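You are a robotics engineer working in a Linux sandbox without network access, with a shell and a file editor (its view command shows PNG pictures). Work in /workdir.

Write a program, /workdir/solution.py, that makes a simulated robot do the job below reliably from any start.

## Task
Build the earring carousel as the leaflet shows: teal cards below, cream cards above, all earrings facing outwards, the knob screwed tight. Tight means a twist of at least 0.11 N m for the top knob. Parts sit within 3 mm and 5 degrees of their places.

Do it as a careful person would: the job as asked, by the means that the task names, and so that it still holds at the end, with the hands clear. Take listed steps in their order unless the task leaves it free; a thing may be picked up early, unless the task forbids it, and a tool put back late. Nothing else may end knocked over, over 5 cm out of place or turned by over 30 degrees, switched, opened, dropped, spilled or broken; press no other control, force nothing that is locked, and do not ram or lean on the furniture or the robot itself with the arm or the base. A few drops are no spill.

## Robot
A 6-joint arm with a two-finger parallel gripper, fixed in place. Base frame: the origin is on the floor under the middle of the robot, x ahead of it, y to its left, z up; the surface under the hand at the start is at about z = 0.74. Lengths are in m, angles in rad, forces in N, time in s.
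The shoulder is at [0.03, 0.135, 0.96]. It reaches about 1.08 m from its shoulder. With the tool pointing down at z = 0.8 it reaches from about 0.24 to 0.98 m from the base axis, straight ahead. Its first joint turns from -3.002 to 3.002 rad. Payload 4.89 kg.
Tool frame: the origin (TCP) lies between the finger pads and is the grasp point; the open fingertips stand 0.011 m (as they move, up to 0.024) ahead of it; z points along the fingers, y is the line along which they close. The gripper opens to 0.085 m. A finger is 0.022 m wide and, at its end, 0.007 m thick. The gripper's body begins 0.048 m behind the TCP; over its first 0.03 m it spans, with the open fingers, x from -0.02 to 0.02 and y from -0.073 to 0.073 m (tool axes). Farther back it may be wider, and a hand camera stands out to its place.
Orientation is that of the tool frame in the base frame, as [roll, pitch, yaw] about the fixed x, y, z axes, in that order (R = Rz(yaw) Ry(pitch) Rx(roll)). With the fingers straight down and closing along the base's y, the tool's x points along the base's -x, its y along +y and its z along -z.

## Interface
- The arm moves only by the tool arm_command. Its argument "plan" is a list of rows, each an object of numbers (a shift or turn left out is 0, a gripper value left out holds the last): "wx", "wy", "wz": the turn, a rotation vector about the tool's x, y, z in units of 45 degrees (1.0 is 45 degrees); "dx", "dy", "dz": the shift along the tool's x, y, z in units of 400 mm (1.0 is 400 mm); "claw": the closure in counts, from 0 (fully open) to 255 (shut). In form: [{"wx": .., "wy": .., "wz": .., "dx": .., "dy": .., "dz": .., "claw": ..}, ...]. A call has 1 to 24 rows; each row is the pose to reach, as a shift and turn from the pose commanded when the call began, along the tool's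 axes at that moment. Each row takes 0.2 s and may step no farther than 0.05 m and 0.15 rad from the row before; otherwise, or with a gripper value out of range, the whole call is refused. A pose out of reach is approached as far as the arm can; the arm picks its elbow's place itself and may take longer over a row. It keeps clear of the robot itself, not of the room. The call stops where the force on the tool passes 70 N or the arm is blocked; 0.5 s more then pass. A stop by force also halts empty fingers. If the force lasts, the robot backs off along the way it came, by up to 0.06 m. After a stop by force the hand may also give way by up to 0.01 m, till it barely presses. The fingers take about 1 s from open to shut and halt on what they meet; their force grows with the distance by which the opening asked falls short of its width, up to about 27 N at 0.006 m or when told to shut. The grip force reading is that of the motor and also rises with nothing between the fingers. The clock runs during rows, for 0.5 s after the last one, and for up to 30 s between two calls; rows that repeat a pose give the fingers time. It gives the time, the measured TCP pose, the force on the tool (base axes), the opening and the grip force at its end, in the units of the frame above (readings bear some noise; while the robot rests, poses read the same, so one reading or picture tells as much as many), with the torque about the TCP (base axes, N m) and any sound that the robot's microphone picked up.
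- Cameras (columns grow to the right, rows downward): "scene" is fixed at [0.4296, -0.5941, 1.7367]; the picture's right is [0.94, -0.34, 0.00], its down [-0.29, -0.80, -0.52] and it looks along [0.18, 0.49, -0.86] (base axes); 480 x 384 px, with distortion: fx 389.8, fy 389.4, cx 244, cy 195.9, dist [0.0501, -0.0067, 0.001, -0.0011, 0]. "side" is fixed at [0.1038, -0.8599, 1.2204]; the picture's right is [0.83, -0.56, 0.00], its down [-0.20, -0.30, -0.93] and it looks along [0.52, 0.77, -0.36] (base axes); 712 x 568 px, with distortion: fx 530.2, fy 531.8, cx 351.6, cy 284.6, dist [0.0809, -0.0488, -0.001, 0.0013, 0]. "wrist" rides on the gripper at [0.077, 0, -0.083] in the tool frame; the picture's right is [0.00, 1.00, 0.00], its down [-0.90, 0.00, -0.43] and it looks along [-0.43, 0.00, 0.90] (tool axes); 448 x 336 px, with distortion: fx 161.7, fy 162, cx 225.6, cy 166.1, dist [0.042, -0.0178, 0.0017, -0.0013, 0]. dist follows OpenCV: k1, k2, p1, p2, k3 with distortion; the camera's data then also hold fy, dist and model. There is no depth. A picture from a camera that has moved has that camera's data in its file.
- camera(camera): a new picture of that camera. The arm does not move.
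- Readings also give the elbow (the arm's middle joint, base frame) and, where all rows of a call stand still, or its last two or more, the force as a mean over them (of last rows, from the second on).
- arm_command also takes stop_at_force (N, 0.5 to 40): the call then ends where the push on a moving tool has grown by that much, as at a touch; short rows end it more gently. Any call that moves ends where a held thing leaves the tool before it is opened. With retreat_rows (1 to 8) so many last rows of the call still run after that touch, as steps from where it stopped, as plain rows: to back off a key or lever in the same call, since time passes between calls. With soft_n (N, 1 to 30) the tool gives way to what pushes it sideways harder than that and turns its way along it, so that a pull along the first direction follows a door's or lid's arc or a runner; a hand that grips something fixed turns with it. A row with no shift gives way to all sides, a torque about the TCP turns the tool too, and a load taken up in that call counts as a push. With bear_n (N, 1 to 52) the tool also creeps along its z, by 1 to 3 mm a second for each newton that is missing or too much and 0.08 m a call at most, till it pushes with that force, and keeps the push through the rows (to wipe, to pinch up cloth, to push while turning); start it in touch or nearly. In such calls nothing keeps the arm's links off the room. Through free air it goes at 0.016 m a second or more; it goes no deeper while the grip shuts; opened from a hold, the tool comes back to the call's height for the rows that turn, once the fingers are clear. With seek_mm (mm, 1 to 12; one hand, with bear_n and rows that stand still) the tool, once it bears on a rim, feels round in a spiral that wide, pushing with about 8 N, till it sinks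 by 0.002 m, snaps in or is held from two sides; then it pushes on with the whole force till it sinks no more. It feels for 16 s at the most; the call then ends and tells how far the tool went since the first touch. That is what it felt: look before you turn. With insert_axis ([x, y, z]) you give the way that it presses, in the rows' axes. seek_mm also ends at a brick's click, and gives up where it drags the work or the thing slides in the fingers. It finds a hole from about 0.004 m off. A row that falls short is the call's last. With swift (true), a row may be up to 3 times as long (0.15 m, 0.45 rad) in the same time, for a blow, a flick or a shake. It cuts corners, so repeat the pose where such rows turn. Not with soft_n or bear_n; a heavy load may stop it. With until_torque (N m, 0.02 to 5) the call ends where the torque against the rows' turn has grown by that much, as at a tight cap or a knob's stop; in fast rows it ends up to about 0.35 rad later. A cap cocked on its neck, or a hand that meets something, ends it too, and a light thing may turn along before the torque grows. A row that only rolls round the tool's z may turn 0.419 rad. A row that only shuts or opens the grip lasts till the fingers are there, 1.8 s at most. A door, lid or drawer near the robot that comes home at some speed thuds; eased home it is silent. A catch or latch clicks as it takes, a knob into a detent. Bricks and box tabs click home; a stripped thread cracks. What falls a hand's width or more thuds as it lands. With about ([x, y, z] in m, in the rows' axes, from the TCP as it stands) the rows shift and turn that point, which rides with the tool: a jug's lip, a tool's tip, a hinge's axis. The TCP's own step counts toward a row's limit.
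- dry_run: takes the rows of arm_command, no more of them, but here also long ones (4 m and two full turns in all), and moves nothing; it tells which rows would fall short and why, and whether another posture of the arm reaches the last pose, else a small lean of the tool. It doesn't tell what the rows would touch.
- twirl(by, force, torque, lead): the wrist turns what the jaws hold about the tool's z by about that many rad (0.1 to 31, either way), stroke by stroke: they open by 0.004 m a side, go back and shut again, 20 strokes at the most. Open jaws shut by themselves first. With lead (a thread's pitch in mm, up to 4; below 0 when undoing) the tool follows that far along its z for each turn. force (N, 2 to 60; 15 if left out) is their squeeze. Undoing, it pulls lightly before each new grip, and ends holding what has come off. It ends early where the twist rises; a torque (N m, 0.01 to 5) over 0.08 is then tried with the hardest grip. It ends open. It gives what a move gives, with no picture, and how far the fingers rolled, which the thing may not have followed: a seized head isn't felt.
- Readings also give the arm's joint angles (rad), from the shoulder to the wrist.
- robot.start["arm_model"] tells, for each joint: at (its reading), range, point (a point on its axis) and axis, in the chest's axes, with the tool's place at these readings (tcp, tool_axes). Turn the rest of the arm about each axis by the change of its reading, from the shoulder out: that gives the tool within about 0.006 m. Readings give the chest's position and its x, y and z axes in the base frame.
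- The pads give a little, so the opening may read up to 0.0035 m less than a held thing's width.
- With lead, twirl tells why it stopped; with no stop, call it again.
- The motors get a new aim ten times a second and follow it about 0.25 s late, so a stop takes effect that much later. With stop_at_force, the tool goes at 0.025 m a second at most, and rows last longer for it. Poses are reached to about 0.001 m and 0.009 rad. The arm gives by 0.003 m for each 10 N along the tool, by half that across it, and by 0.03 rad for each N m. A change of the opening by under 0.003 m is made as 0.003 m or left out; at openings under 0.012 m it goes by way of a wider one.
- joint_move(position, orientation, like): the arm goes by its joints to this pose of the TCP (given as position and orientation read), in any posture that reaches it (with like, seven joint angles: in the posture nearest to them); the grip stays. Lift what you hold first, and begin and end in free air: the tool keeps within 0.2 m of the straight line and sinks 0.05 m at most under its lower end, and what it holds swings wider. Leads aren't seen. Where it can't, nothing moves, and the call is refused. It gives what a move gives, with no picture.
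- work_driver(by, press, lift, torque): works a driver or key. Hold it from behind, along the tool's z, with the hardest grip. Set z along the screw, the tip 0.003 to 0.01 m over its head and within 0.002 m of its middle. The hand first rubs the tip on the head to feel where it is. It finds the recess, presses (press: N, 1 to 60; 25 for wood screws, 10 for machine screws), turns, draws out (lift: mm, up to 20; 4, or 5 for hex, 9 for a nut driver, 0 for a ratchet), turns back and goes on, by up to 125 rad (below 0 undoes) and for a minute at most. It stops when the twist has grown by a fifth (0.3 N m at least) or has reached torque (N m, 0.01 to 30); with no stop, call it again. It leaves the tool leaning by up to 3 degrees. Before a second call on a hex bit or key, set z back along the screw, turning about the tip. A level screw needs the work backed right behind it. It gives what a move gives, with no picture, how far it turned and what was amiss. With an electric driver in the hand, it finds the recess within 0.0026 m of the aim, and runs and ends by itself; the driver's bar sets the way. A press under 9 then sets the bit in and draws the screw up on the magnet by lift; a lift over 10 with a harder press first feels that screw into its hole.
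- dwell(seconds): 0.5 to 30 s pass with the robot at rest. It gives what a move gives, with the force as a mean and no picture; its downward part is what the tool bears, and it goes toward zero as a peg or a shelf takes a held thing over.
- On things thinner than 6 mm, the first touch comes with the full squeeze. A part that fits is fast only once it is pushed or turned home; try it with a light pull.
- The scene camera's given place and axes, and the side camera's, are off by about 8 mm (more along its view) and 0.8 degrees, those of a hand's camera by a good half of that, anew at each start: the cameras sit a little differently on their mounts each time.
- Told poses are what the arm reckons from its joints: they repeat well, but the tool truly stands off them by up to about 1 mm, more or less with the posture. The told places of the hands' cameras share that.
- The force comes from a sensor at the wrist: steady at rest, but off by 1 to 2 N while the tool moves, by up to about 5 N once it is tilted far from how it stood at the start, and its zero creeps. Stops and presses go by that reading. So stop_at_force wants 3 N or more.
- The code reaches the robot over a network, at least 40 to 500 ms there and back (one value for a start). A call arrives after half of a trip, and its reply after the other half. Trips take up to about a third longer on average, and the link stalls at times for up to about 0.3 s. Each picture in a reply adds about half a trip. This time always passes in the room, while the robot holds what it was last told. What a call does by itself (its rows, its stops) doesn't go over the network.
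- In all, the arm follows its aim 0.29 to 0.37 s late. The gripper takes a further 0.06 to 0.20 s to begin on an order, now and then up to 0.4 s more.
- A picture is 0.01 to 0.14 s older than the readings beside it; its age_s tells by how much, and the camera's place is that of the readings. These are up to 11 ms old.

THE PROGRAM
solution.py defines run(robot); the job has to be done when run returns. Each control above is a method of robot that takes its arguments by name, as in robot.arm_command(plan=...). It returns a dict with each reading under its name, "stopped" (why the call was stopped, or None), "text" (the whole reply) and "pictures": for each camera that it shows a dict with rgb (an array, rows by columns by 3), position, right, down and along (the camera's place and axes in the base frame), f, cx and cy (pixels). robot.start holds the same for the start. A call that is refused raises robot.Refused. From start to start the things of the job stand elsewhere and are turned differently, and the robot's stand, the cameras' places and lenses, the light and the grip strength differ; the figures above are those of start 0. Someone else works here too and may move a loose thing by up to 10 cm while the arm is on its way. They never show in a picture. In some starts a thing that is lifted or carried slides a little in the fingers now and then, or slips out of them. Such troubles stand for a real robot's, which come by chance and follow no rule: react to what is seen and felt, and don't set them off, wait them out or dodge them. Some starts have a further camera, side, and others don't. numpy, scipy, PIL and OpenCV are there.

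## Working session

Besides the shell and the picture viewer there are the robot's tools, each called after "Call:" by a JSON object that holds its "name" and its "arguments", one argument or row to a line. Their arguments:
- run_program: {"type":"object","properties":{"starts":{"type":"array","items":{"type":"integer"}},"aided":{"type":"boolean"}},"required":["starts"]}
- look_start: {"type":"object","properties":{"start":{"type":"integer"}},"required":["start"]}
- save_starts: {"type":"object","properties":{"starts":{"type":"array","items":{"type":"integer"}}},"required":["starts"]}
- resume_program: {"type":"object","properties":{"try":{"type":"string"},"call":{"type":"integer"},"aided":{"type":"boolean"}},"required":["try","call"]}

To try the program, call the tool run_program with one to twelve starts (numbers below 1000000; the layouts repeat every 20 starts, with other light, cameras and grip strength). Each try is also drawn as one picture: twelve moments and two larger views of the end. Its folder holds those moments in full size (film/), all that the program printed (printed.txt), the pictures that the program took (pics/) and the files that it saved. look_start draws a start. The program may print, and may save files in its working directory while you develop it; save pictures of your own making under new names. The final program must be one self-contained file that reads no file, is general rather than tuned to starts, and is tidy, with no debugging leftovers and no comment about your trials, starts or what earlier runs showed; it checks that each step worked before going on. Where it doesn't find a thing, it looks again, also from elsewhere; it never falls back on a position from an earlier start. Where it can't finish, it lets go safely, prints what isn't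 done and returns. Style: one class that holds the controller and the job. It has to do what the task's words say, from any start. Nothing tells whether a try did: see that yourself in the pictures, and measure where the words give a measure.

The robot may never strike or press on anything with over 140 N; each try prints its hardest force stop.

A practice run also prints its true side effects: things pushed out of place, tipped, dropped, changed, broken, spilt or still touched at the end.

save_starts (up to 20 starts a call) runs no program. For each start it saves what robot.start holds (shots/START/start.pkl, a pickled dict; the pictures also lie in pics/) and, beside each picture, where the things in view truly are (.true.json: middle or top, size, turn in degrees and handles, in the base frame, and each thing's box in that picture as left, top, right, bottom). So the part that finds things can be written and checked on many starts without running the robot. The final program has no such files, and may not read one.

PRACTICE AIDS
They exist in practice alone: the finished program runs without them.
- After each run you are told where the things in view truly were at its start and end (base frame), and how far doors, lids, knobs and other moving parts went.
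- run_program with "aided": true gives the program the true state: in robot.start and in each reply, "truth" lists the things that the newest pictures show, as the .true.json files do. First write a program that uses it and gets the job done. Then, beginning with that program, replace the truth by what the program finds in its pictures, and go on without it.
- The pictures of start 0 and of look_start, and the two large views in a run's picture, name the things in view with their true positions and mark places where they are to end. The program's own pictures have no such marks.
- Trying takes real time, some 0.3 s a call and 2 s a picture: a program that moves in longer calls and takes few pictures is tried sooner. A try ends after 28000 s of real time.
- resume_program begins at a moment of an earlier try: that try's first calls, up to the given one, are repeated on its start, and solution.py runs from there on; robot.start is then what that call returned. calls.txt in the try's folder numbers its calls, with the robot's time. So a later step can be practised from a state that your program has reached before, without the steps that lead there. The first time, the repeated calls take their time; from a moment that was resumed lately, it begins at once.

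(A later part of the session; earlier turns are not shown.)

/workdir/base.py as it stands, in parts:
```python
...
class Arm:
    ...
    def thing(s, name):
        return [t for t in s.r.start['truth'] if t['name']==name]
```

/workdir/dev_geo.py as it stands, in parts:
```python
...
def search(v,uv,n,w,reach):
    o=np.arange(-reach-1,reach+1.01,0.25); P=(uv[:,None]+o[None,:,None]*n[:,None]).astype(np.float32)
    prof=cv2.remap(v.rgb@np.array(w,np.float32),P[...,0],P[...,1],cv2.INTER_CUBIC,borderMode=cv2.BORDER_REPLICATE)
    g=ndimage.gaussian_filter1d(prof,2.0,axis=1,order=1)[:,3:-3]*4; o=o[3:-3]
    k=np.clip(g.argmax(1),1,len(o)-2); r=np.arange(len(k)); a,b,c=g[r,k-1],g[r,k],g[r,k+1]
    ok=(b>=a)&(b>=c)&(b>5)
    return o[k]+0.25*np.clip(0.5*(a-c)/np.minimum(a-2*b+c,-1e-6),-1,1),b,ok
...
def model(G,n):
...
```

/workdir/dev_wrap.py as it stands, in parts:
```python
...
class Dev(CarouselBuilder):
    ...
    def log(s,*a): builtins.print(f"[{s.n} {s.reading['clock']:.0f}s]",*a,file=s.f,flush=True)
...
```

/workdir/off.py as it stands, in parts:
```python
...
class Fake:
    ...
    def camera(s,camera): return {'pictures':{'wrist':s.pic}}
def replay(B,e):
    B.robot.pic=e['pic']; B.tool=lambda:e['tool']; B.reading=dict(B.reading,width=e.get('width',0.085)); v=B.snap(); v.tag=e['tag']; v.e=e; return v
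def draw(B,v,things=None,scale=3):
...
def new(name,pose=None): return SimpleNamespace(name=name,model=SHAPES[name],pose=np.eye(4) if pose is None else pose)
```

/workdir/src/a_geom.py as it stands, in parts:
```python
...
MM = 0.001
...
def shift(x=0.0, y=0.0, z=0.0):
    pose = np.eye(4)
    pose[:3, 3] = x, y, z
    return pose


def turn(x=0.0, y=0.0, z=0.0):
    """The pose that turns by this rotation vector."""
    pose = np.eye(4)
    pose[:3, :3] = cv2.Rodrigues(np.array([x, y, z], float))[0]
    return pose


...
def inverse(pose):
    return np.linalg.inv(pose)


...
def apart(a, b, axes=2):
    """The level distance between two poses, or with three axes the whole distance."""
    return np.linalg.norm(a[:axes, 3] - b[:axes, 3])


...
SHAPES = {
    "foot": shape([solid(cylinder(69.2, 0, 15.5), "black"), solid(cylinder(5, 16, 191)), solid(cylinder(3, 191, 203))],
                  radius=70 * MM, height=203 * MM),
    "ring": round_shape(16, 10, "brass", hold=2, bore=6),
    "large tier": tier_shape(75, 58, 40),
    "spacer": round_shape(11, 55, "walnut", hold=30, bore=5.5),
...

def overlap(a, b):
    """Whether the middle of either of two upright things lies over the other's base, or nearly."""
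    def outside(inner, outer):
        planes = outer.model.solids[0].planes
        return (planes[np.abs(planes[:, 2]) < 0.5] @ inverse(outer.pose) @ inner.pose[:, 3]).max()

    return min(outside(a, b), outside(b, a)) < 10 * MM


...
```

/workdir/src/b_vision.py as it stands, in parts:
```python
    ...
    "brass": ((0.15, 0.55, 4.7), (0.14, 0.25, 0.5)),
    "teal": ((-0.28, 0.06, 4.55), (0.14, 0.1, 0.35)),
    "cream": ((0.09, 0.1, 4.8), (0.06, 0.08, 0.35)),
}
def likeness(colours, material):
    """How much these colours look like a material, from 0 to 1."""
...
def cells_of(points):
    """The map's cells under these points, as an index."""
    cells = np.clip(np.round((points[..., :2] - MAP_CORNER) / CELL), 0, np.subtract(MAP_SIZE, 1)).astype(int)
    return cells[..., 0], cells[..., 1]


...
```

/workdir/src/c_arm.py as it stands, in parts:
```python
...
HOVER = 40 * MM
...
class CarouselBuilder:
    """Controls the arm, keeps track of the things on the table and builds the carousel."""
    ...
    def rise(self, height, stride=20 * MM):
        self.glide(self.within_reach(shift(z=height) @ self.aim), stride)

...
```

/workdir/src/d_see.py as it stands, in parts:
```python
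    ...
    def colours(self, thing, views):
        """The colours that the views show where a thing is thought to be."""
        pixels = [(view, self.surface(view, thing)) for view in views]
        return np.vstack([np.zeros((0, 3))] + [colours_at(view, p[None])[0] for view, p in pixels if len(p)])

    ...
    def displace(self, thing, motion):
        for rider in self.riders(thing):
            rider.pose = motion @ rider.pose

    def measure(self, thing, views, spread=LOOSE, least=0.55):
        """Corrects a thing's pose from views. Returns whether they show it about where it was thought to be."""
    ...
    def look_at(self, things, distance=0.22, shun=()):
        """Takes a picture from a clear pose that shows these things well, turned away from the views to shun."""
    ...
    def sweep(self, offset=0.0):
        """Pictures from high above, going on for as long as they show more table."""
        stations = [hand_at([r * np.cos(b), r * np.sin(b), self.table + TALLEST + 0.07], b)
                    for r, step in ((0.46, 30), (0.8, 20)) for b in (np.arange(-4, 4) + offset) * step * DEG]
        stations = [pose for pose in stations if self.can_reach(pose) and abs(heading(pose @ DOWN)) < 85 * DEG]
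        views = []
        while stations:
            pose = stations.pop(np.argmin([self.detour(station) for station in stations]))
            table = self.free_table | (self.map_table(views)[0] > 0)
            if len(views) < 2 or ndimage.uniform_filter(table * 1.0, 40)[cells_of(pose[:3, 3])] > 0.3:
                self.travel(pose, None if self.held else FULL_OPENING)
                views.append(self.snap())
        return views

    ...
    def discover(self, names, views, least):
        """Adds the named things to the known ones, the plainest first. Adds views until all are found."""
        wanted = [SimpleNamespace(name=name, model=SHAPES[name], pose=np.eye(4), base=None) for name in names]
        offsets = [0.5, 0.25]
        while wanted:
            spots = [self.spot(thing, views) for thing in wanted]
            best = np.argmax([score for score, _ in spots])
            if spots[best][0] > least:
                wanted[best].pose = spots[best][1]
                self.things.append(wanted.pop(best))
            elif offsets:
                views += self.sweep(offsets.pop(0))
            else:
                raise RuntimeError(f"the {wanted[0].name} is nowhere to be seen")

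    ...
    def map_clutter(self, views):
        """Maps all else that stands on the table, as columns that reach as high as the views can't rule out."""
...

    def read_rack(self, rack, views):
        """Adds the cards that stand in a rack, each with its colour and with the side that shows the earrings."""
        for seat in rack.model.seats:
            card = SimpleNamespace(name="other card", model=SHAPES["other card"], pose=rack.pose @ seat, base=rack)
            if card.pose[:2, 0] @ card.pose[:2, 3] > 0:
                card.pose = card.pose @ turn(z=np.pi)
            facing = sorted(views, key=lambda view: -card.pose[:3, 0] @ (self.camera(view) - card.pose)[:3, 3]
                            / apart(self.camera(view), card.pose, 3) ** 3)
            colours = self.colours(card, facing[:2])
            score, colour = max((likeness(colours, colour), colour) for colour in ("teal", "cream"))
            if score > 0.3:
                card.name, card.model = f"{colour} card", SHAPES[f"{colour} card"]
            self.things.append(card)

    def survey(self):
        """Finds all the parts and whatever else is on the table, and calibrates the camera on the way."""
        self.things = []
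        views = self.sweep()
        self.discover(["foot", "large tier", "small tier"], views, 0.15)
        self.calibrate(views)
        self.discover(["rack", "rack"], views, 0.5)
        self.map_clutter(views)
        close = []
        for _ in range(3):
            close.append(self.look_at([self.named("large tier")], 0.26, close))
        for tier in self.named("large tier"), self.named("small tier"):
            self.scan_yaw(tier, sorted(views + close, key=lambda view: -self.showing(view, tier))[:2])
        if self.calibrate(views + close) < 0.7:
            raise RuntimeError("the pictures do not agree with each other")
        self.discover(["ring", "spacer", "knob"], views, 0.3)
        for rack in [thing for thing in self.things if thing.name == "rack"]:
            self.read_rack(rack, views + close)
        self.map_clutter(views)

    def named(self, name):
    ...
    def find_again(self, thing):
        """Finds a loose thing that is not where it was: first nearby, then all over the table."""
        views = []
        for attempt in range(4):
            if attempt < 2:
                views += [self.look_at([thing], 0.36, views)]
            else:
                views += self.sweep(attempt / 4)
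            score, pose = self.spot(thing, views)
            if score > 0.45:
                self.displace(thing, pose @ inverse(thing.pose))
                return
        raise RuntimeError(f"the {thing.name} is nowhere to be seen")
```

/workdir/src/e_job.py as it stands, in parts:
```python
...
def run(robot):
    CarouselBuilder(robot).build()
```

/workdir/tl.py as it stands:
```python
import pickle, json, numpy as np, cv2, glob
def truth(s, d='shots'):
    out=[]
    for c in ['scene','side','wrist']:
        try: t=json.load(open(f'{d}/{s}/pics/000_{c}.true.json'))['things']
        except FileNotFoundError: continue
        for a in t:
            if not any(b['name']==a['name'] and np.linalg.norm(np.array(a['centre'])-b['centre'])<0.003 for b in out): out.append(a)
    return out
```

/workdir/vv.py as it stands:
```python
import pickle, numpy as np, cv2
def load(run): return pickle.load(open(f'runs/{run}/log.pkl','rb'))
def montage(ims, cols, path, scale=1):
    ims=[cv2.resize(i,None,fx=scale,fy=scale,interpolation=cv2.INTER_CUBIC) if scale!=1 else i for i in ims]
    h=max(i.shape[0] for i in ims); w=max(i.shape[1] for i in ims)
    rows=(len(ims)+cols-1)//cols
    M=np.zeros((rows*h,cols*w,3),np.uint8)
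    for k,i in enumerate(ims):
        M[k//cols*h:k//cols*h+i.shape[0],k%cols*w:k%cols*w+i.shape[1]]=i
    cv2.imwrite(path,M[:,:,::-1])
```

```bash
    def choose_grip(self, thing, goals, liking, leeway):
        """The easiest grip with which a thing can be taken and brought to one of the goals, and that goal's index."""
        obstacles, efforts = self.obstacles(thing), {}

        def effort(pose, opening):
            key = tuple(pose[:3].round(3).ravel())
            if key not in efforts:
                free = self.can_reach(shift(z=HOVER) @ pose)
                efforts[key] = self.effort(pose, opening, obstacles, leeway) if free else np.inf
            return efforts[key]

        best = np.inf, None, None
        for grip, tilt in self.grips(thing):
            cost = liking(tilt)
            if cost < best[0]:
                cost += effort(thing.pose @ grip, thing.model.width + SPARE) + self.detour(thing.pose @ grip)
            for index, goal in enumerate(goals if cost < best[0] else []):
                total = cost + effort(goal @ grip, self.release_opening(thing))
                total += 0.06 * abs(self.polar(goal @ grip)[3] - self.polar(thing.pose @ grip)[3])
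                if total < best[0]:
                    best = total, grip, index
        return best[1:]

    def release_opening(self, thing):
        return 13 * MM if "card" in thing.name else thing.model.width + SPARE

    def pick(self, thing, grip):
        """Takes a thing, after a last look from just above it."""
        self.travel(shift(z=HOVER) @ thing.pose @ grip, thing.model.width + SPARE)
        view = self.snap()
        if "card" in thing.name:
            there = self.measure(thing.base, [view], LOOSE / 10, 0.4)
        else:
            there = self.measure(thing, [view], LOOSE * [1, 1, 0, 0, 0, "tier" in thing.name])
        if not there:
            self.find_again(thing.base or thing)
            raise RuntimeError(f"the {thing.name} was not where it had been")
        self.glide(shift(z=HOVER - 8 * MM) @ thing.pose @ grip)
        if not self.glide(thing.pose @ grip, 5 * MM, stop_at_force=6):
            raise RuntimeError(f"the fingers met something on the way to the {thing.name}")
        self.set_opening(0.0)
        if not -4 * MM < self.reading["width"] - thing.model.width < 4 * MM:
            raise RuntimeError(f"the fingers did not close on the {thing.name}")
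        self.held, self.in_hand, thing.base = thing, centred(inverse(self.tool()) @ thing.pose), None
        self.rise(HOVER, 8 * MM)

    def check_hold(self, view):
        """Measures how the held thing sits in the fingers: it can slide and turn between the pads."""
        thing = self.held
        pads = view.tool @ shift(z=fingertip(thing.model.width) - 8 * MM)
        motion, confirmed, expected = self.fit([thing], [view], SLIDE, (8, 4, 2, 2), pads)
        if confirmed > 0.5 * expected + 6:
            thing.pose = motion @ thing.pose
            self.in_hand = inverse(view.tool) @ thing.pose

    def holding_at(self, pose, height=0.0):
        """The tool's pose that puts the held thing at a height above a pose."""
        return shift(z=height) @ pose @ inverse(self.in_hand)

    def held_height(self, pose):
        return (self.tool() @ self.in_hand)[2, 3] - pose[2, 3]

    def let_go(self, pose, base):
        thing, self.held = self.held, None
        thing.pose, thing.base = pose, base
        self.set_opening(self.release_opening(thing))

    def free_spots(self):
        """Roomy places on the bare table, in easy reach."""
        room = np.minimum(CELL * ndimage.distance_transform_edt(self.free_table), self.clutter_gap)[::10, ::10].ravel()
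        points = MAP_POINTS[::10, ::10].reshape(-1, 2)
        points = np.c_[points, np.full(len(points), self.table)]
        room = np.minimum(room, self.obstacles(self.held).query(points)[0])
        merit = np.minimum(room, 0.15) - 0.3 * np.abs(np.linalg.norm(points[:, :2] - self.shoulder[:2], axis=1) - 0.55)
        return [shift(*point) for point in points[np.argsort(-merit)[:30:10]]]

    def set_down(self, pose):
        """Stands the held thing on the table."""
        self.travel(self.holding_at(pose, HOVER))
        self.check_hold(self.snap())
        self.glide(self.holding_at(pose, 8 * MM))
        self.glide(self.holding_at(pose, -2 * MM), 2 * MM, stop_at_force=4)
        self.let_go(pose, None)
        self.rise(HOVER)

    def fetch(self, thing, carrier, seats, liking):
        """Picks a thing up for one of a carrier's seats and returns that seat. Moves it to a better place if need be."""
        for leeway in 0.0, 30 * MM:
            grip, index = self.choose_grip(thing, [carrier.pose @ seat for seat in seats], liking, leeway)
            if grip is not None:
                self.pick(thing, grip)
                return seats[index]
            if "card" not in thing.name:
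                spots = [spot @ turn(z=yaw * DEG) for spot in self.free_spots() for yaw in range(0, 360, 30)]
                grip, index = self.choose_grip(thing, spots, abs, leeway)
                if grip is not None:
                    self.pick(thing, grip)
                    self.set_down(spots[index])
                    return self.fetch(thing, carrier, seats, liking)
        raise RuntimeError(f"there is no clear way to take the {thing.name}")

    def hover_over(self, carrier, seat, height):
        """Brings the held thing over its seat, and measures both afresh."""
        for _ in range(3):
            self.travel(self.holding_at(carrier.pose @ seat, height))
            view = self.snap()
            if "card" not in self.held.name:
                self.check_hold(view)
            if self.measure(carrier, [view], LOOSE / 10, 0.45):
                return
            self.find_again(self.named("foot"))
        raise RuntimeError(f"the {carrier.name} can't be made out")

    def enter(self, goal, top, inside, offsets, force):
        """Lowers the held thing from one height to another, trying nearby where it lands on a rim. Returns the goal."""
        for offset in offsets:
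            place = goal @ shift(*np.multiply(offset, MM))
            self.glide(self.holding_at(place, top))
            if self.glide(self.holding_at(place, inside), 1.6 * MM, stop_at_force=force):
                return place
            self.rise(top - self.held_height(place))
        raise RuntimeError(f"the {self.held.name} does not go in")

    # -------------------------------------------------------------------------------------------- the job

    def stack(self, name):
        """Threads a part onto the rod and lowers it all the way."""
        thing, foot = self.named(name), self.named("foot")
        if name == "small tier":
            yaws = heading(self.named("large tier").pose) - heading(foot.pose) + QUARTER * np.arange(4)
        else:
            yaws = np.arange(0, 360, 15) * DEG
        seats = [shift(z=SEAT_HEIGHT[name]) @ turn(z=yaw) for yaw in yaws]
        seat = self.fetch(thing, foot, seats, lambda tilt: 0.5 * abs(tilt - 5 * DEG))
        top = foot.model.height - SEAT_HEIGHT[name]
        self.hover_over(foot, seat, top + 10 * MM)
        goal = self.enter(foot.pose @ seat, top + 3 * MM, top - STUD_LENGTH - 8 * MM, ROUND_OFFSETS, 5)
        for _ in range(4):
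            self.glide(self.holding_at(goal, -1 * MM), 10 * MM, stop_at_force=10)
            if self.held_height(goal) < 2.5 * MM:
                break
        else:
            raise RuntimeError(f"the {name} sticks on the rod")
        self.let_go(foot.pose @ seat, foot)
        self.rise(HOVER)
        self.check_seated(thing)

    def check_seated(self, thing):
        """Looks at a part that has been put in its place."""
        views = []
        for _ in range(3):
            views.append(self.look_at([thing], 0.2 + 0.8 * thing.model.radius, views))
            self.measure(self.named("foot"), views[-1:])
            if "tier" in thing.name:
                self.measure(thing, views[-1:], LOOSE * [0.03, 0.03, 0, 0, 0, 1])
            spread = SLACK if "card" in thing.name else [0.3 * MM, 0.3 * MM, 5 * MM, 0, 0, 0]
            motion, confirmed, expected = self.fit([thing], views[-1:], spread, (6, 3, 2, 2))
            off = step_between(thing.pose, motion @ thing.pose)
            if confirmed > 0.4 * expected + 4 and np.linalg.norm(off[:3]) < 3 * MM and np.linalg.norm(off[3:]) < 5 * DEG:
                return
        print(f"The {thing.name} could not be seen in its place.")

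    def screw_knob(self):
        """Sets the knob on the stud and turns it tight."""
        knob, foot = self.named("knob"), self.named("foot")
        seats = [shift(z=SEAT_HEIGHT["knob"]) @ turn(z=yaw * DEG) for yaw in range(0, 360, 15)]
        seat = self.fetch(knob, foot, seats, lambda tilt: np.inf if tilt else 0.0)
        self.hover_over(foot, seat, STUD_LENGTH + 10 * MM)
        goal = self.enter(foot.pose @ seat, STUD_LENGTH + 3 * MM, STUD_LENGTH - 3 * MM, ROUND_OFFSETS, 4)
        self.glide(self.holding_at(goal), 1.5 * MM, stop_at_force=4)
        self.held, knob.pose, knob.base = None, foot.pose @ seat, foot
        for _ in range(5):
            self.reading = self.robot.twirl(by=25, force=15, torque=0.16, lead=1.0)
            self.aim, self.opening = self.tool(), self.reading["width"]
            if self.reading["fingers rolled"] < 24:
                break
        self.rise(HOVER)
        self.check_seated(knob)

    def hang_card(self, colour, tier_name):
        """Moves one card of a colour from a rack into a free pocket of a tier, earrings outwards."""
        tier = self.named(tier_name)
        cards = [thing for thing in self.things if thing.name == f"{colour} card" and thing.base is not tier]
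        if not cards:
            raise RuntimeError(f"no {colour} card is left")
        card = max(cards, key=lambda thing: np.hypot(*thing.pose[:2, 3]))
        view = self.look_at([card], 0.2)
        if not (self.measure(card.base, [view]) and self.measure(card, [view], SLACK)):
            print("card not measured")
        seats = [seat for seat in tier.model.seats
                 if all(apart(other.pose, tier.pose @ seat) > 20 * MM for other in self.riders(tier)[1:])]
        seat = self.fetch(card, tier, seats, lambda tilt: abs(tilt - 30 * DEG) / 2)
        self.hover_over(tier, seat, SLOT_DEPTH + 12 * MM)
        goal = self.enter(tier.pose @ seat, SLOT_DEPTH + 3 * MM, SLOT_DEPTH - 6 * MM, CARD_OFFSETS, 3)
        self.glide(self.holding_at(goal, 0.5 * MM), 2 * MM, stop_at_force=5)
        self.let_go(tier.pose @ seat, tier)
        self.rise(HOVER)
        self.check_seated(card)

    def recover(self):
        """Brings the hand to a safe state after a setback."""
        if self.held:
            print("lost", self.held.name)
            raise SystemExit
        self.rise(HOVER)

    def build(self):
        steps = [("finding the parts", self.survey),
                 ("the ring", lambda: self.stack("ring")),
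                 ("the large tier", lambda: self.stack("large tier")),
                 *[(f"teal card {k + 1}", lambda: self.hang_card("teal", "large tier")) for k in range(4)],
                 ("the spacer", lambda: self.stack("spacer")),
                 ("the small tier", lambda: self.stack("small tier")),
                 ("the knob", self.screw_knob),
                 *[(f"cream card {k + 1}", lambda: self.hang_card("cream", "small tier")) for k in range(4)]]
        for done, (name, step) in enumerate(steps):
            for _ in range(ATTEMPTS):
                try:
                    step()
                    break
                except RuntimeError as trouble:
                    print(f"Setback at {name}: {trouble}.")
                    self.recover()
            else:
                print("Not done:", ", ".join(name for name, _ in steps[done:]))
                return
        print("The carousel is built.")


def run(robot):
    CarouselBuilder(robot).build()
EOF
python3 - <<'EOF'
s=open('src/c_arm.py').read()
s=s.replace("LOOSE = np.array([10 * MM, 10 * MM, 0, 0, 0, 5 * DEG])\n","""HOVER = 40 * MM
SPARE = 18 * MM
TILTS = np.array([0, 15, -15, 30, -30, 40, -40, 48]) * DEG
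ATTEMPTS = 5
# How far a pose may be off along and about its axes: on the table, a card in its slot, and between the pads.
LOOSE = np.array([10 * MM, 10 * MM, 0, 0, 0, 5 * DEG])
SLACK = np.array([0.3 * MM, 1 * MM, 0.5 * MM, 0.5 * DEG, 1 * DEG, 0.5 * DEG])
SLIDE = np.array([2 * MM, 0.3 * MM, 2 * MM, 0, 2 * DEG, 0])
# Where to try next, in mm, when a part lands on a rim.
ROUND_OFFSETS = [(0, 0)] + [(r * np.cos(a), r * np.sin(a)) for r in (1.3, 2.6) for a in np.arange(0, 6, 1.05) + r]
CARD_OFFSETS = [(0, 0), (0, 1.6), (0, -1.6), (0, 3.2), (0, -3.2), (2, 0), (-2, 0), (0, 4.8), (0, -4.8)]
""")
open('src/c_arm.py','w').write(s)
s=open('src/a_geom.py').read()
s=s.replace('''def tier_shape(radius, orbit, height):''','''def tier_shape(radius, orbit, height):''')
s=s.replace('''width=32.8 * MM,
                 seats''','''width=32.8 * MM,
                 hold=(height - 25) * MM, seats''')
s=s.replace('''radius=26 * MM, height=68 * MM, width=2 * MM)''','''radius=26 * MM, height=68 * MM, width=2 * MM,
                 hold=54 * MM)''')
s=s.replace('''def round_shape(radius, height, material, bore=None):''','''def round_shape(radius, height, material, hold, bore=None):''')
s=s.replace('''width=(2 * radius + 0.8) * MM)''','''width=(2 * radius + 0.8) * MM, hold=hold * MM)''')
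s=s.replace('"brass", bore=6)','"brass", hold=2, bore=6)').replace('"walnut", bore=5.5)','"walnut", hold=30, bore=5.5)').replace('18, "brass")','18, "brass", hold=4)')
s=s.replace('''

def hand_at(''','''

def centred(pose):
    """A part's pose in the tool frame once the pads have brought its axis midway between them."""
    pose = turn(*np.cross(pose[:3, 2], unit(pose[:3, 2] * [1, 0, 1]))) @ shift(*-pose[:3, 3]) @ pose + shift(
        *pose[:3, 3] * [1, 0, 1]) - np.eye(4)
    return pose


def hand_at(''',1)
s=s.replace('''    pose = turn(*np.cross(pose[:3, 2], unit(pose[:3, 2] * [1, 0, 1]))) @ shift(*-pose[:3, 3]) @ pose + shift(
        *pose[:3, 3] * [1, 0, 1]) - np.eye(4)
    return pose
''','''    upright = turn(*np.cross(pose[:3, 2], unit(pose[:3, 2] * [1, 0, 1])))
    return shift(*pose[:3, 3] * [1, 0, 1]) @ upright @ shift(*-pose[:3, 3]) @ pose
''')
open('src/a_geom.py','w').write(s)
EOF
cat > dev_wrap.py <<'EOF'


# ---- development wrapper
import pickle, time, traceback, builtins
TN={'foot':'carousel foot','ring':'bearing ring','spacer':'spacer tube','knob':'top knob','rack':'card rack','teal card':'earring card','cream card':'earring card','other card':'earring card'}
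np.set_printoptions(precision=1,suppress=True,linewidth=200)
class Dev(CarouselBuilder):
    def __init__(s,robot):
        super().__init__(robot); s.views=[]; s.f=open('log.txt','w'); s.truth=robot.start.get('truth',[]); s.calls=[]; s.states=[]
        class P:
            Refused=robot.Refused; start=robot.start
            def __getattr__(p,n):
                def call(**k):
                    r=getattr(robot,n)(**k); s.truth=r.get('truth',s.truth)
                    if n=='camera': s.pic={a:b for a,b in r['pictures'][k['camera']].items()}
                    else:
                        s.calls.append((n,{a:b for a,b in k.items() if a!='plan'},{a:b for a,b in r.items() if a not in('text','pictures','arm_model')}))
                        if n!='arm_command' or r['stopped'] or r.get('sound'): s.log('  ',n,{a:b for a,b in k.items() if a!='plan'},{a:(b[:60] if a=='stopped' and b and n=='arm_command' else b) for a,b in r.items() if a not in('text','pictures','arm_model','truth','chest axes','chest position','elbow','joint angles','clock','orientation',"joints allow a turn about the tool's z of")})
                    s.n+=1
                    return r
                return call
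        s.n=0; s.robot=P()
    def log(s,*a): builtins.print(f"[{s.n} {s.reading['clock']:.0f}s]",*a,file=s.f,flush=True)
    def err(s,t,pose=None):
        pose=t.pose if pose is None else pose
        c=apply(pose,[0,0,t.model.height/2]); m=[a for a in s.truth if a['name']==TN.get(t.name,t.name)]
        if not m: return ''
        a=min(m,key=lambda a:np.linalg.norm(np.array(a['centre'])-c))
        return f"err {(c-a['centre'])*1e3} yaw {wrap(heading(pose)-a['yaw']*DEG,QUARTER)/DEG if 'tier' in t.name or 'card' in t.name else 0:.1f} tilt {a.get('tilt')}"
    def state(s): return dict(things=[(t.name,t.pose,next((k for k,o in enumerate(s.things) if o is t.base),None)) for t in s.things],held=next((k for k,o in enumerate(s.things) if o is s.held),None),in_hand=s.in_hand,mount=s.mount,table=s.table,wb=s.white_balance,aim=s.aim,opening=s.opening,n=s.n)
    def snap(s):
        v=super().snap(); v.k=len(s.views); s.views.append(dict(pic=s.pic,tool=v.tool,width=s.reading['width'],truth=s.truth,tag=traceback.extract_stack()[-2].name,**s.state())); return v
    def fit(s,group,views,spread,reaches,pivot=None):
        r=super().fit(group,views,spread,reaches,pivot); s.lastfit=r; s.pivot=group[0].pose if pivot is None else pivot; return r
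    def fitstr(s): return f"{s.lastfit[1]:.0f}/{s.lastfit[2]:.0f} move {step_between(s.pivot,s.lastfit[0]@s.pivot)*[1e3,1e3,1e3,57.3,57.3,57.3]}"
    def measure(s,thing,views,*a,**k):
        r=super().measure(thing,views,*a,**k); s.log('  measure',thing.name,'v',[v.k for v in views],r,s.fitstr(),s.err(thing)); return r
    def check_hold(s,view):
        r=super().check_hold(view); s.log('  hold',s.held.name,'v',view.k,s.fitstr(),s.err(s.held)); return r
    def check_seated(s,thing):
        r=super().check_seated(thing); s.log('  seated',thing.name,s.fitstr(),s.err(thing)); return r
    def spot(s,thing,views):
        r=super().spot(thing,views); s.log('  spot',thing.name,round(r[0],2),s.err(thing,r[1])); return r
    def calibrate(s,views):
        r=super().calibrate(views); s.log('  calib',round(r,2),step_between(CAMERA_MOUNT,s.mount)*1e3,round(s.table,4)); return r
    def survey(s):
        super().survey(); s.log('found',[t.name[0] for t in s.things if 'card' in t.name]); s.maps=(s.free_table,s.clutter_gap.astype(np.float32),s.clutter_top.astype(np.float32))
        for t in s.things[:8]: s.log('   ',t.name,s.err(t))
    def pick(s,thing,grip):
        P=thing.pose@grip; s.log('PICK',thing.name,'tilt',round(np.degrees(np.arcsin(-P[2,0]))),'roll',round(s.links(P).roll,1),'span',round(s.links(P).span,2),'gaps',s.gaps(P,thing.model.width+SPARE,s.obstacles(thing))*1e3)
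        r=super().pick(thing,grip); s.log('  picked w',s.reading['width'],s.err(thing,s.tool()@s.in_hand)); return r
    def enter(s,goal,*a,**k):
        P=s.holding_at(goal); s.log('  ENTER roll',round(s.links(P).roll,1),'gaps',s.gaps(P,s.release_opening(s.held),s.obstacles(s.held))*1e3,'held',s.err(s.held,s.tool()@s.in_hand))
        r=super().enter(goal,*a,**k); s.log('  entered',step_between(goal,r)[:2]*1e3,'F',s.reading['ft_force']); return r
    def let_go(s,pose,base):
        s.log('  let go at',round(s.held_height(pose)*1e3,1),'F',s.reading['ft_force']); super().let_go(pose,base)
def run(robot):
    B=Dev(robot); t=time.time()
    globals()['print']=lambda *a:(B.log('PRINT',*a),builtins.print(*a))
    try: B.build()
    except BaseException: B.log(traceback.format_exc()); builtins.print(traceback.format_exc()[-300:])
    B.log('real',round(time.time()-t),'cpu',round(time.process_time()),'pics',len(B.views))
    pickle.dump(dict(views=B.views,calls=B.calls,maps=getattr(B,'maps',None),end=B.state()),open('log.pkl','wb'))
EOF
cat > mk.sh <<'EOF'
cat src/*.py > final.py; cat final.py dev_wrap.py > solution.py; python3 -m py_compile solution.py; python3 -m pyflakes final.py 2>/dev/null
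EOF
sh mk.sh; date
```

```text
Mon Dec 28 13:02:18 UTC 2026
```

Call:
{"name": "run_program", "arguments": {
  "starts": [0],
  "aided": true
}}

```text
start 0: the program ran to its end; ended at 98 s after 36 calls; force stops 0; side effects: none; picture: runs/010_start0/film.png
truly, at the start (base frame, m): carousel foot middle [0.538, -0.06, 0.842], turned 79.0 degrees; bearing ring middle [0.797, 0.428, 0.745], turned 68.0 degrees; spacer tube middle [0.786, 0.105, 0.767], turned -164.0 degrees; large tier middle [0.469, 0.152, 0.76], turned -132.0 degrees; earring card middle [0.718, 0.209, 0.782], turned -94.0 degrees; earring card middle [0.705, 0.005, 0.782], turned -94.0 degrees; earring card middle [0.807, -0.246, 0.782], turned -87.0 degrees; earring card middle [0.81, -0.313, 0.782], turned -87.0 degrees; small tier middle [0.49, -0.281, 0.775], turned -128.0 degrees; earring card middle [0.713, 0.141, 0.782], turned -94.0 degrees; earring card middle [0.7, -0.063, 0.782], turned -94.0 degrees; earring card middle [0.803, -0.178, 0.782], turned -87.0 degrees; earring card middle [0.817, -0.449, 0.782], turned -87.0 degrees; top knob middle [0.694, -0.358, 0.749], turned 153.0 degrees; earring card middle [0.709, 0.073, 0.782], turned -94.0 degrees; card rack middle [0.711, 0.073, 0.751], turned -94.0 degrees
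truly, at the end (base frame, m): carousel foot middle [0.538, -0.06, 0.842], turned 79.0 degrees; bearing ring middle [0.799, 0.431, 0.745], turned 64.0 degrees; spacer tube middle [0.786, 0.105, 0.767], turned -164.0 degrees; large tier middle [0.469, 0.152, 0.76], turned -132.0 degrees; earring card middle [0.718, 0.209, 0.782], turned -94.0 degrees; earring card middle [0.705, 0.005, 0.782], turned -94.0 degrees; earring card middle [0.807, -0.246, 0.782], turned -87.0 degrees; earring card middle [0.81, -0.313, 0.782], turned -87.0 degrees; small tier middle [0.49, -0.281, 0.775], turned -128.0 degrees; earring card middle [0.713, 0.141, 0.782], turned -94.0 degrees; earring card middle [0.7, -0.063, 0.782], turned -94.0 degrees; earring card middle [0.803, -0.178, 0.782], turned -87.0 degrees; earring card middle [0.817, -0.449, 0.782], turned -87.0 degrees; top knob middle [0.694, -0.358, 0.749], turned 153.0 degrees; card carton middle [1.01, 0.5, 0.772], turned -99.0 degrees; card carton middle [1.02, 0.36, 0.772], turned -90.0 degrees
Setback at the ring: the arm stopped in row 4: the held thing left the tool; the commanded pose is now the measured one.
lost ring
, another exception occurred:

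Traceback (most recent call last):
  File "solution.py", line 1267, in run
    try: B.build()
         ~~~~~~~^^
  File "solution.py", line 1199, in build
    self.recover()
    ~~~~~~~~~~~~^^
  File "solution.py", line 1180, in recover
    raise SystemExit
SystemExit
```

```bash
cd /workdir && cut -c1-260 runs/010_start0/log.txt | grep -v "^ *File\|^    "; wc -l final.py
```

```text
[23 49s]   spot foot 0.64 err [-3.9  1.8 -0.5] yaw 0.0 tilt 0
[23 49s]   spot large tier 0.65 err [-3.6 -0.1  0. ] yaw 0.8 tilt 0
[23 49s]   spot small tier 0.73 err [-0.9 -1.2  0. ] yaw -0.5 tilt 0
[23 49s]   spot foot 0.64 err [-3.9  1.8 -0.5] yaw 0.0 tilt 0
[23 49s]   spot large tier 0.65 err [-3.6 -0.1  0. ] yaw 0.8 tilt 0
[23 49s]   spot foot 0.64 err [-3.9  1.8 -0.5] yaw 0.0 tilt 0
[23 49s]   calib 0.99 [ 2.1  3.9  2.7  1.6 -2.6  4.1] 0.7401
[23 49s]   spot rack 0.97 
[23 49s]   spot rack 0.97 
[23 49s]   spot rack 0.88 
[29 78s]   calib 0.98 [ 0.4  3.5  1.7  1.1 -1.3  6. ] 0.7407
[29 78s]   spot ring 0.76 err [ 1.1 -0.1  0.7] yaw 0.0 tilt 0
[29 78s]   spot spacer 0.82 err [-0.2 -0.2  1.2] yaw 0.0 tilt 0
[29 78s]   spot knob 0.79 err [-0.5 -1.   0.7] yaw 0.0 tilt 0
[29 78s]   spot ring 0.76 err [ 1.1 -0.1  0.7] yaw 0.0 tilt 0
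[29 78s]   spot knob 0.79 err [-0.5 -1.   0.7] yaw 0.0 tilt 0
[29 78s]   spot ring 0.76 err [ 1.1 -0.1  0.7] yaw 0.0 tilt 0
[29 78s] found ['o', 'c', 'o', 'o', 'o', 'c', 'o', 'o', 'o', 'o']
[29 78s]     small tier err [-0.6 -0.1  0.7] yaw 0.2 tilt 0
[29 78s]     large tier err [-0.3  0.2  0.7] yaw 0.3 tilt 0
[29 78s]     foot err [0.2 0.4 0.2] yaw 0.0 tilt 0
[29 78s]     rack err [-0.2 -0.7  1.2] yaw 0.0 tilt 0
[29 78s]     rack err [ 100.3 -386.8    1.2] yaw 0.0 tilt 0
[29 78s]     spacer err [-0.2 -0.2  1.2] yaw 0.0 tilt 0
[29 78s]     knob err [-0.5 -1.   0.7] yaw 0.0 tilt 0
[29 78s]     ring err [ 1.1 -0.1  0.7] yaw 0.0 tilt 0
[29 78s] PICK ring tilt 40 roll -1.0 span 0.64 gaps [20. 20. 20. 20. 20. 20.]
[31 89s]   measure ring v [14] True 64/70 move [-1.4 -0.8  0.   0.   0.  -0. ] err [-0.3 -0.9  0.7] yaw 0.0 tilt 0
[35 96s]   picked w 0.0328 err [-0.5 -1.4  0.5] yaw 0.0 tilt 0
[35 96s]    arm_command {} {'stopped': 'stopped in row 4: the held thing left the tool; the commande', 'position': [0.7949, 0.42, 0.9042], 'ft_force': [0.2, 0.2, -1.3], 'ft_torque': [0.1, -0.03, -0.05], 'width': 0.0, 'finger_force': 19.8, 'stopped in row 4': '
[36 98s] PRINT Setback at the ring: the arm stopped in row 4: the held thing left the tool; the commanded pose is now the measured one.
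[36 98s] PRINT lost ring
[36 98s] Traceback (most recent call last):
RuntimeError: the arm stopped in row 4: the held thing left the tool; the commanded pose is now the measured one

During handling of the above exception, another exception occurred:

Traceback (most recent call last):
SystemExit

[36 98s] real 138 cpu 33 pics 15
1207 final.py
```

```bash
cd /workdir && wc -l src/*.py && cat >> off.py <<'EOF'
def restore(run,k=None):
    L=pickle.load(open(f'runs/{run}/log.pkl','rb')); B=CarouselBuilder(Fake(int(run.split('start')[1])))
    B.L=L
    if L['maps']: B.free_table,B.clutter_gap,B.clutter_top=L['maps']
    setstate(B,L['end'] if k is None else L['views'][k]); return B
def setstate(B,e):
    B.things=[SimpleNamespace(name=n,model=SHAPES[n],pose=p,base=b) for n,p,b in e['things']]
    for t in B.things: t.base=None if t.base is None else B.things[t.base]
    B.held=None if e['held'] is None else B.things[e['held']]; B.in_hand=e['in_hand']; B.mount=e['mount']; B.table=e['table']; B.white_balance=e['wb']; B.aim=e['aim']; B.opening=e['opening']
def view(B,k): return replay(B,B.L['views'][k])
EOF
cat > t1.py <<'EOF'
exec(open('off.py').read())
B=restore('010_start0',14); V=[view(B,k) for k in range(15)]
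for card in B.things[8:]:
    facing = sorted(V[:14], key=lambda view: -card.pose[:3, 0] @ (B.camera(view) - card.pose)[:3, 3]/ apart(B.camera(view), card.pose, 3) ** 3)
    c=B.colours(card,facing[:2]); print([[v is f for v in V].index(True) for f in facing[:2]],len(c),np.median(c,0) if len(c) else 0)
montage([draw(B,v,scale=1) for v in V],5,'v/a.png',0.85)
EOF
python3 t1.py
```

```text
  216 src/a_geom.py
  266 src/b_vision.py
  213 src/c_arm.py
  267 src/d_see.py
  245 src/e_job.py
 1207 total
[13, 11] 91 [26.41 62.35 61.42]
[13, 11] 91 [102.23  92.4   81.8 ]
[13, 12] 21 [92.26 58.29 64.5 ]
[13, 12] 0 0
[12, 13] 0 0
[12, 6] 91 [108.45  96.56  87.28]
[12, 6] 91 [107.34  69.18  73.71]
[12, 13] 0 0
[12, 13] 0 0
[12, 13] 0 0
```

View /workdir/v/a.png

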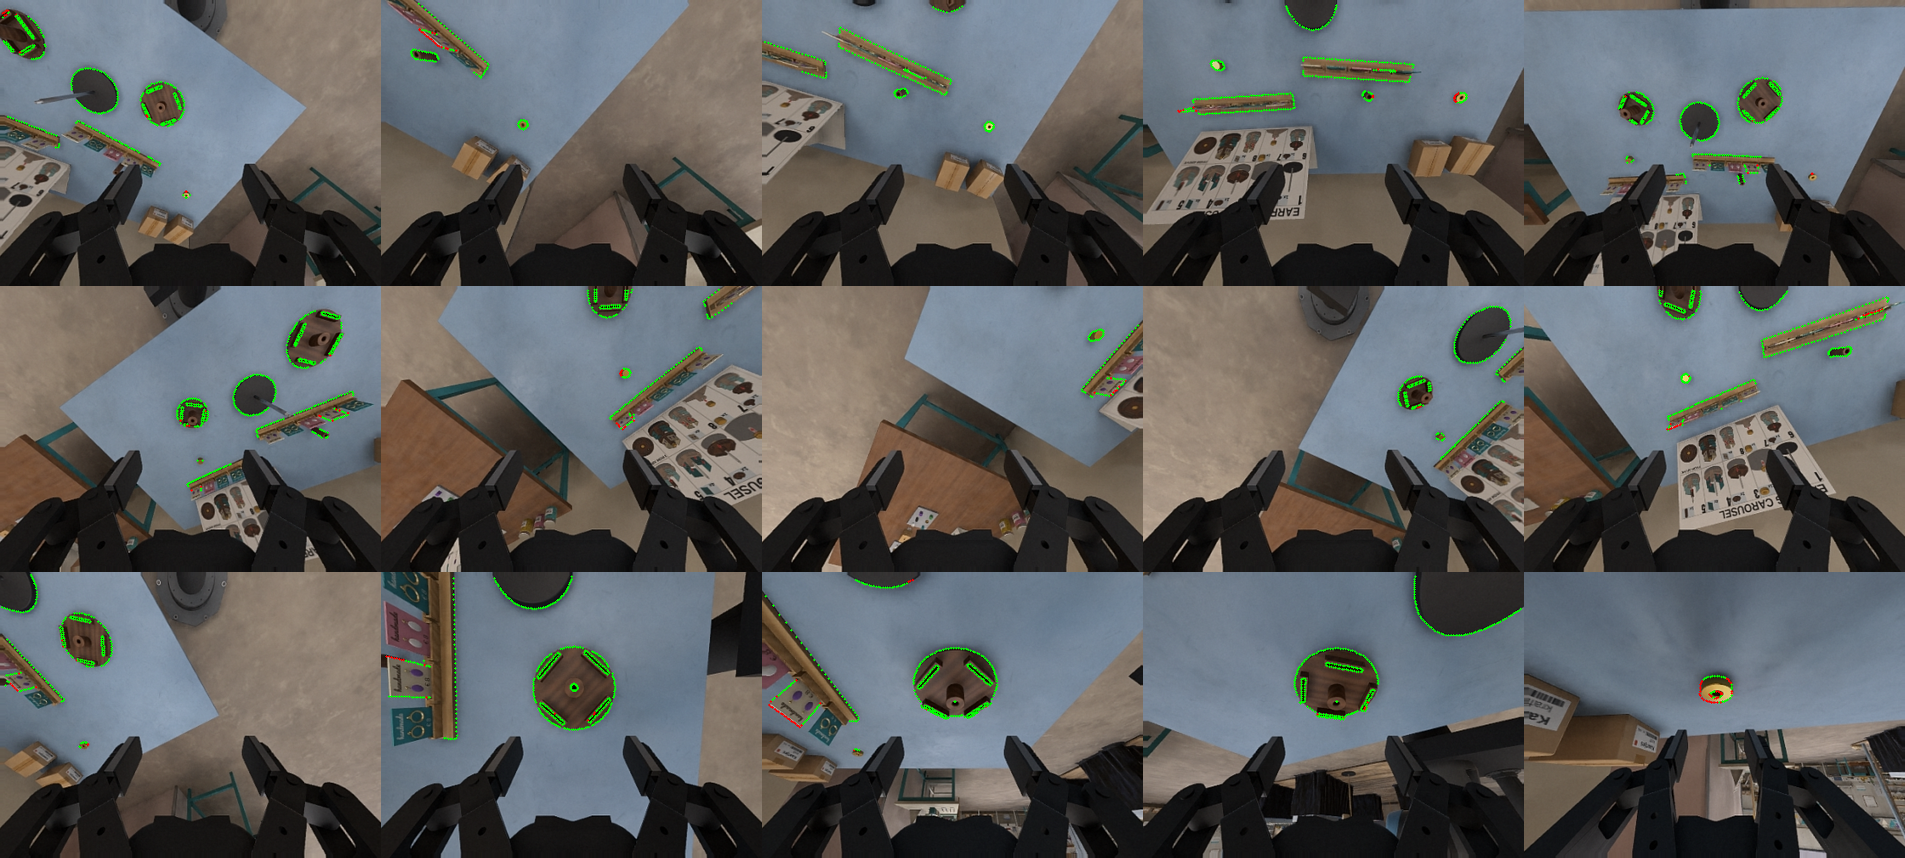

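```bash
cd /workdir && cat > ed.py <<'EOF'
import glob
def rep(a,b,count=1):
    hits=[f for f in sorted(glob.glob('src/*.py')) if a in open(f).read()]
    assert len(hits)==1 and (count==0 or open(hits[0]).read().count(a)==count),(hits,a[:80])
    s=open(hits[0]).read(); open(hits[0],'w').write(s.replace(a,b))
def fn(name,new,indent='    '):
    """replace a whole def"""
    import re
    for f in sorted(glob.glob('src/*.py')):
        s=open(f).read()
        m=re.search(r'^%sdef %s\(.*?(?=^\n(?:\n|%s(?:def |# ---|@))|\Z)'%(indent,name,indent),s,re.S|re.M)
        if m:
            open(f,'w').write(s[:m.start()]+new.lstrip('\n')+s[m.end():]); return
    raise KeyError(name)
EOF
python3 - <<'EOF'
from ed import *
rep('"teal": ((-0.28, 0.06, 4.55), (0.14, 0.1, 0.35))','"teal": ((-0.42, 0.06, 4.4), (0.2, 0.1, 0.4))')
rep('"cream": ((0.09, 0.1, 4.8), (0.06, 0.08, 0.35))','"cream": ((0.09, 0.1, 4.8), (0.06, 0.08, 0.4))')
rep('((0.46, 30), (0.8, 20))','((0.46, 36), (0.8, 22))')
rep('[cells_of(pose[:3, 3])] > 0.3:','[cells_of(pose[:3, 3])] > 0.4:')
fn('read_rack','''
    def read_rack(self, rack):
        """Adds the cards that stand in a rack, and tells their colours from a look at their faces."""
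        if rack.pose[:2, 0] @ rack.pose[:2, 3] > 0:
            rack.pose = rack.pose @ turn(z=np.pi)
        cards = [make("teal card", rack.pose @ seat, rack) for seat in rack.model.seats]
        self.things += cards
        views = []
        while cards and len(views) < 3:
            views.append(self.look_at(cards, 0.26, views))
            self.measure(rack, views)
            for card in cards:
                colours = self.colours(card, views)
                score, colour = max((likeness(colours, colour), colour) for colour in ("teal", "cream"))
                card.name = f"{colour} card" if score > 0.3 and len(colours) > 40 else "other card"
                card.model = SHAPES[card.name] if len(colours) > 40 else card.model
            cards = [card for card in cards if len(self.colours(card, views)) <= 40]
''')
rep('''        for rack in [thing for thing in self.things if thing.name == "rack"]:
            self.read_rack(rack, views + close)
        self.map_clutter(views)
''','''        self.map_clutter(views)
        for rack in [thing for thing in self.things if thing.name == "rack"]:
            self.read_rack(rack)
''')
rep('[SimpleNamespace(name=name, model=SHAPES[name], pose=np.eye(4), base=None) for name in names]','[make(name, np.eye(4)) for name in names]')
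rep('''

def overlap(''','''

def make(name, pose, base=None):
    """A thing in the world. Its base is the thing that it stands on or in, or None on the table."""
    return SimpleNamespace(name=name, model=SHAPES[name], pose=pose, base=base, lost=False)


def overlap(''')
fn('recover','''
    def recover(self):
        """Brings the hand to a safe state after a setback."""
        if self.held and self.reading["width"] < self.held.model.width / 2:
            thing, self.held = self.held, None
            thing.pose, thing.lost = shift(*(self.aim @ self.in_hand)[:2, 3], self.table), True
            if "card" in thing.name:
                self.look_at([thing], 0.3)
                raise SystemExit
        elif self.held:
            raise SystemExit
        else:
            self.rise(HOVER)
''')
rep('''        for leeway in 0.0, 30 * MM:
''','''        if thing.lost:
            self.find_again(thing)
        for leeway in 0.0, 30 * MM:
''')
rep('''                self.displace(thing, pose @ inverse(thing.pose))
''','''                self.displace(thing, pose @ inverse(thing.pose))
                thing.lost = False
''')
s=open('off.py').read().replace("SimpleNamespace(name=n,model=SHAPES[n],pose=p,base=b)","make(n,p,b)"); open('off.py','w').write(s)
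EOF
sh mk.sh
```

```text
(no output)
```

Call:
{"name": "run_program", "arguments": {
  "starts": [0,1],
  "aided": true
}}

```text
start 0: the program ran to its end; ended at 419 s after 209 calls; force stops 0; side effects: none; picture: runs/011_start0/film.png
truly, at the start (base frame, m): carousel foot middle [0.538, -0.06, 0.842], turned 79.0 degrees; bearing ring middle [0.797, 0.428, 0.745], turned 68.0 degrees; spacer tube middle [0.786, 0.105, 0.767], turned -164.0 degrees; large tier middle [0.469, 0.152, 0.76], turned -132.0 degrees; earring card middle [0.718, 0.209, 0.782], turned -94.0 degrees; earring card middle [0.705, 0.005, 0.782], turned -94.0 degrees; earring card middle [0.807, -0.246, 0.782], turned -87.0 degrees; earring card middle [0.81, -0.313, 0.782], turned -87.0 degrees; small tier middle [0.49, -0.281, 0.775], turned -128.0 degrees; earring card middle [0.713, 0.141, 0.782], turned -94.0 degrees; earring card middle [0.7, -0.063, 0.782], turned -94.0 degrees; earring card middle [0.803, -0.178, 0.782], turned -87.0 degrees; earring card middle [0.817, -0.449, 0.782], turned -87.0 degrees; top knob middle [0.694, -0.358, 0.749], turned 153.0 degrees; earring card middle [0.709, 0.073, 0.782], turned -94.0 degrees; card rack middle [0.711, 0.073, 0.751], turned -94.0 degrees
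truly, at the end (base frame, m): carousel foot middle [0.538, -0.06, 0.842], turned 79.0 degrees; bearing ring middle [0.538, -0.06, 0.761], turned 143.0 degrees; spacer tube middle [0.786, 0.105, 0.767], turned -164.0 degrees; large tier middle [0.469, 0.152, 0.76], turned -132.0 degrees; earring card middle [0.718, 0.209, 0.782], turned -94.0 degrees; earring card middle [0.705, 0.005, 0.782], turned -94.0 degrees; earring card middle [0.807, -0.246, 0.782], turned -87.0 degrees; earring card middle [0.81, -0.313, 0.782], turned -87.0 degrees; small tier middle [0.49, -0.281, 0.775], turned -128.0 degrees; earring card middle [0.713, 0.141, 0.782], turned -94.0 degrees; earring card middle [0.7, -0.063, 0.782], turned -94.0 degrees; earring card middle [0.803, -0.178, 0.782], turned -87.0 degrees; earring card middle [0.817, -0.449, 0.782], turned -87.0 degrees; top knob middle [0.694, -0.358, 0.749], turned 153.0 degrees
Setback at the ring: the arm stopped in row 1: the held thing left the tool; the commanded pose is now the measured one.
Setback at the ring: the ring is nowhere to be seen.
Setback at the ring: the ring is nowhere to be seen.
Setback at the ring: the ring is nowhere to be seen.
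Setback at the ring: the ring is nowhere to be seen.
Not done: the ring, the large tier, teal card 1, teal card 2, teal card 3, teal card 4, the spacer, the small tier, the knob, cream card 1, cream card 2, cream card 3, cream card 4

start 1: the program ran to its end; ended at 275 s after 111 calls; force stops 0; side effects: none; picture: runs/011_start1/film.png
truly, at the start (base frame, m): carousel foot middle [0.522, -0.202, 0.842], turned 178.0 degrees; bearing ring middle [0.617, 0.223, 0.745], turned 160.0 degrees; spacer tube middle [0.598, 0.156, 0.767], turned -3.0 degrees; large tier middle [0.545, 0.011, 0.76], turned 19.0 degrees; earring card middle [0.684, 0.153, 0.782], turned -89.0 degrees; earring card middle [0.688, -0.051, 0.782], turned -89.0 degrees; earring card middle [0.743, -0.382, 0.782], turned -90.0 degrees; earring card middle [0.743, -0.45, 0.782], turned -90.0 degrees; small tier middle [0.613, -0.374, 0.775], turned -78.0 degrees; earring card middle [0.685, 0.085, 0.782], turned -89.0 degrees; earring card middle [0.69, -0.119, 0.782], turned -89.0 degrees; earring card middle [0.743, -0.314, 0.782], turned -90.0 degrees; earring card middle [0.743, -0.586, 0.782], turned -90.0 degrees; top knob middle [0.594, -0.634, 0.749], turned 8.0 degrees; earring card middle [0.687, 0.017, 0.782], turned -89.0 degrees; card rack middle [0.689, 0.017, 0.751], turned -89.0 degrees
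truly, at the end (base frame, m): carousel foot middle [0.522, -0.201, 0.842], turned 178.0 degrees; bearing ring middle [0.522, -0.202, 0.761], turned 156.0 degrees; spacer tube middle [0.598, 0.156, 0.767], turned -3.0 degrees; large tier middle [0.523, -0.201, 0.786], turned 21.0 degrees; earring card middle [0.684, 0.153, 0.782], turned -89.0 degrees; earring card middle [0.688, -0.051, 0.782], turned -89.0 degrees; earring card middle [0.743, -0.382, 0.782], turned -90.0 degrees; earring card middle [0.743, -0.45, 0.782], turned -90.0 degrees; small tier middle [0.613, -0.374, 0.775], turned -78.0 degrees; earring card middle [0.685, 0.085, 0.782], turned -89.0 degrees; earring card middle [0.69, -0.119, 0.782], turned -89.0 degrees; earring card middle [0.743, -0.314, 0.782], turned -90.0 degrees; earring card middle [0.743, -0.586, 0.782], turned -90.0 degrees; top knob middle [0.594, -0.634, 0.749], turned 8.0 degrees; leaflet middle [0.935, -0.361, 0.873], turned -105.0 degrees; card rack middle [0.745, -0.45, 0.751], turned -90.0 degrees
Setback at teal card 1: the teal card was not where it had been.
card not measured
Setback at teal card 1: the teal card was not where it had been.
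card not measured
Setback at teal card 1: the teal card was not where it had been.
card not measured
Setback at teal card 1: the teal card was not where it had been.
card not measured
Setback at teal card 1: the teal card was not where it had been.
Not done: teal card 1, teal card 2, teal card 3, teal card 4, the spacer, the small tier, the knob, cream card 1, cream card 2, cream card 3, cream card 4
```

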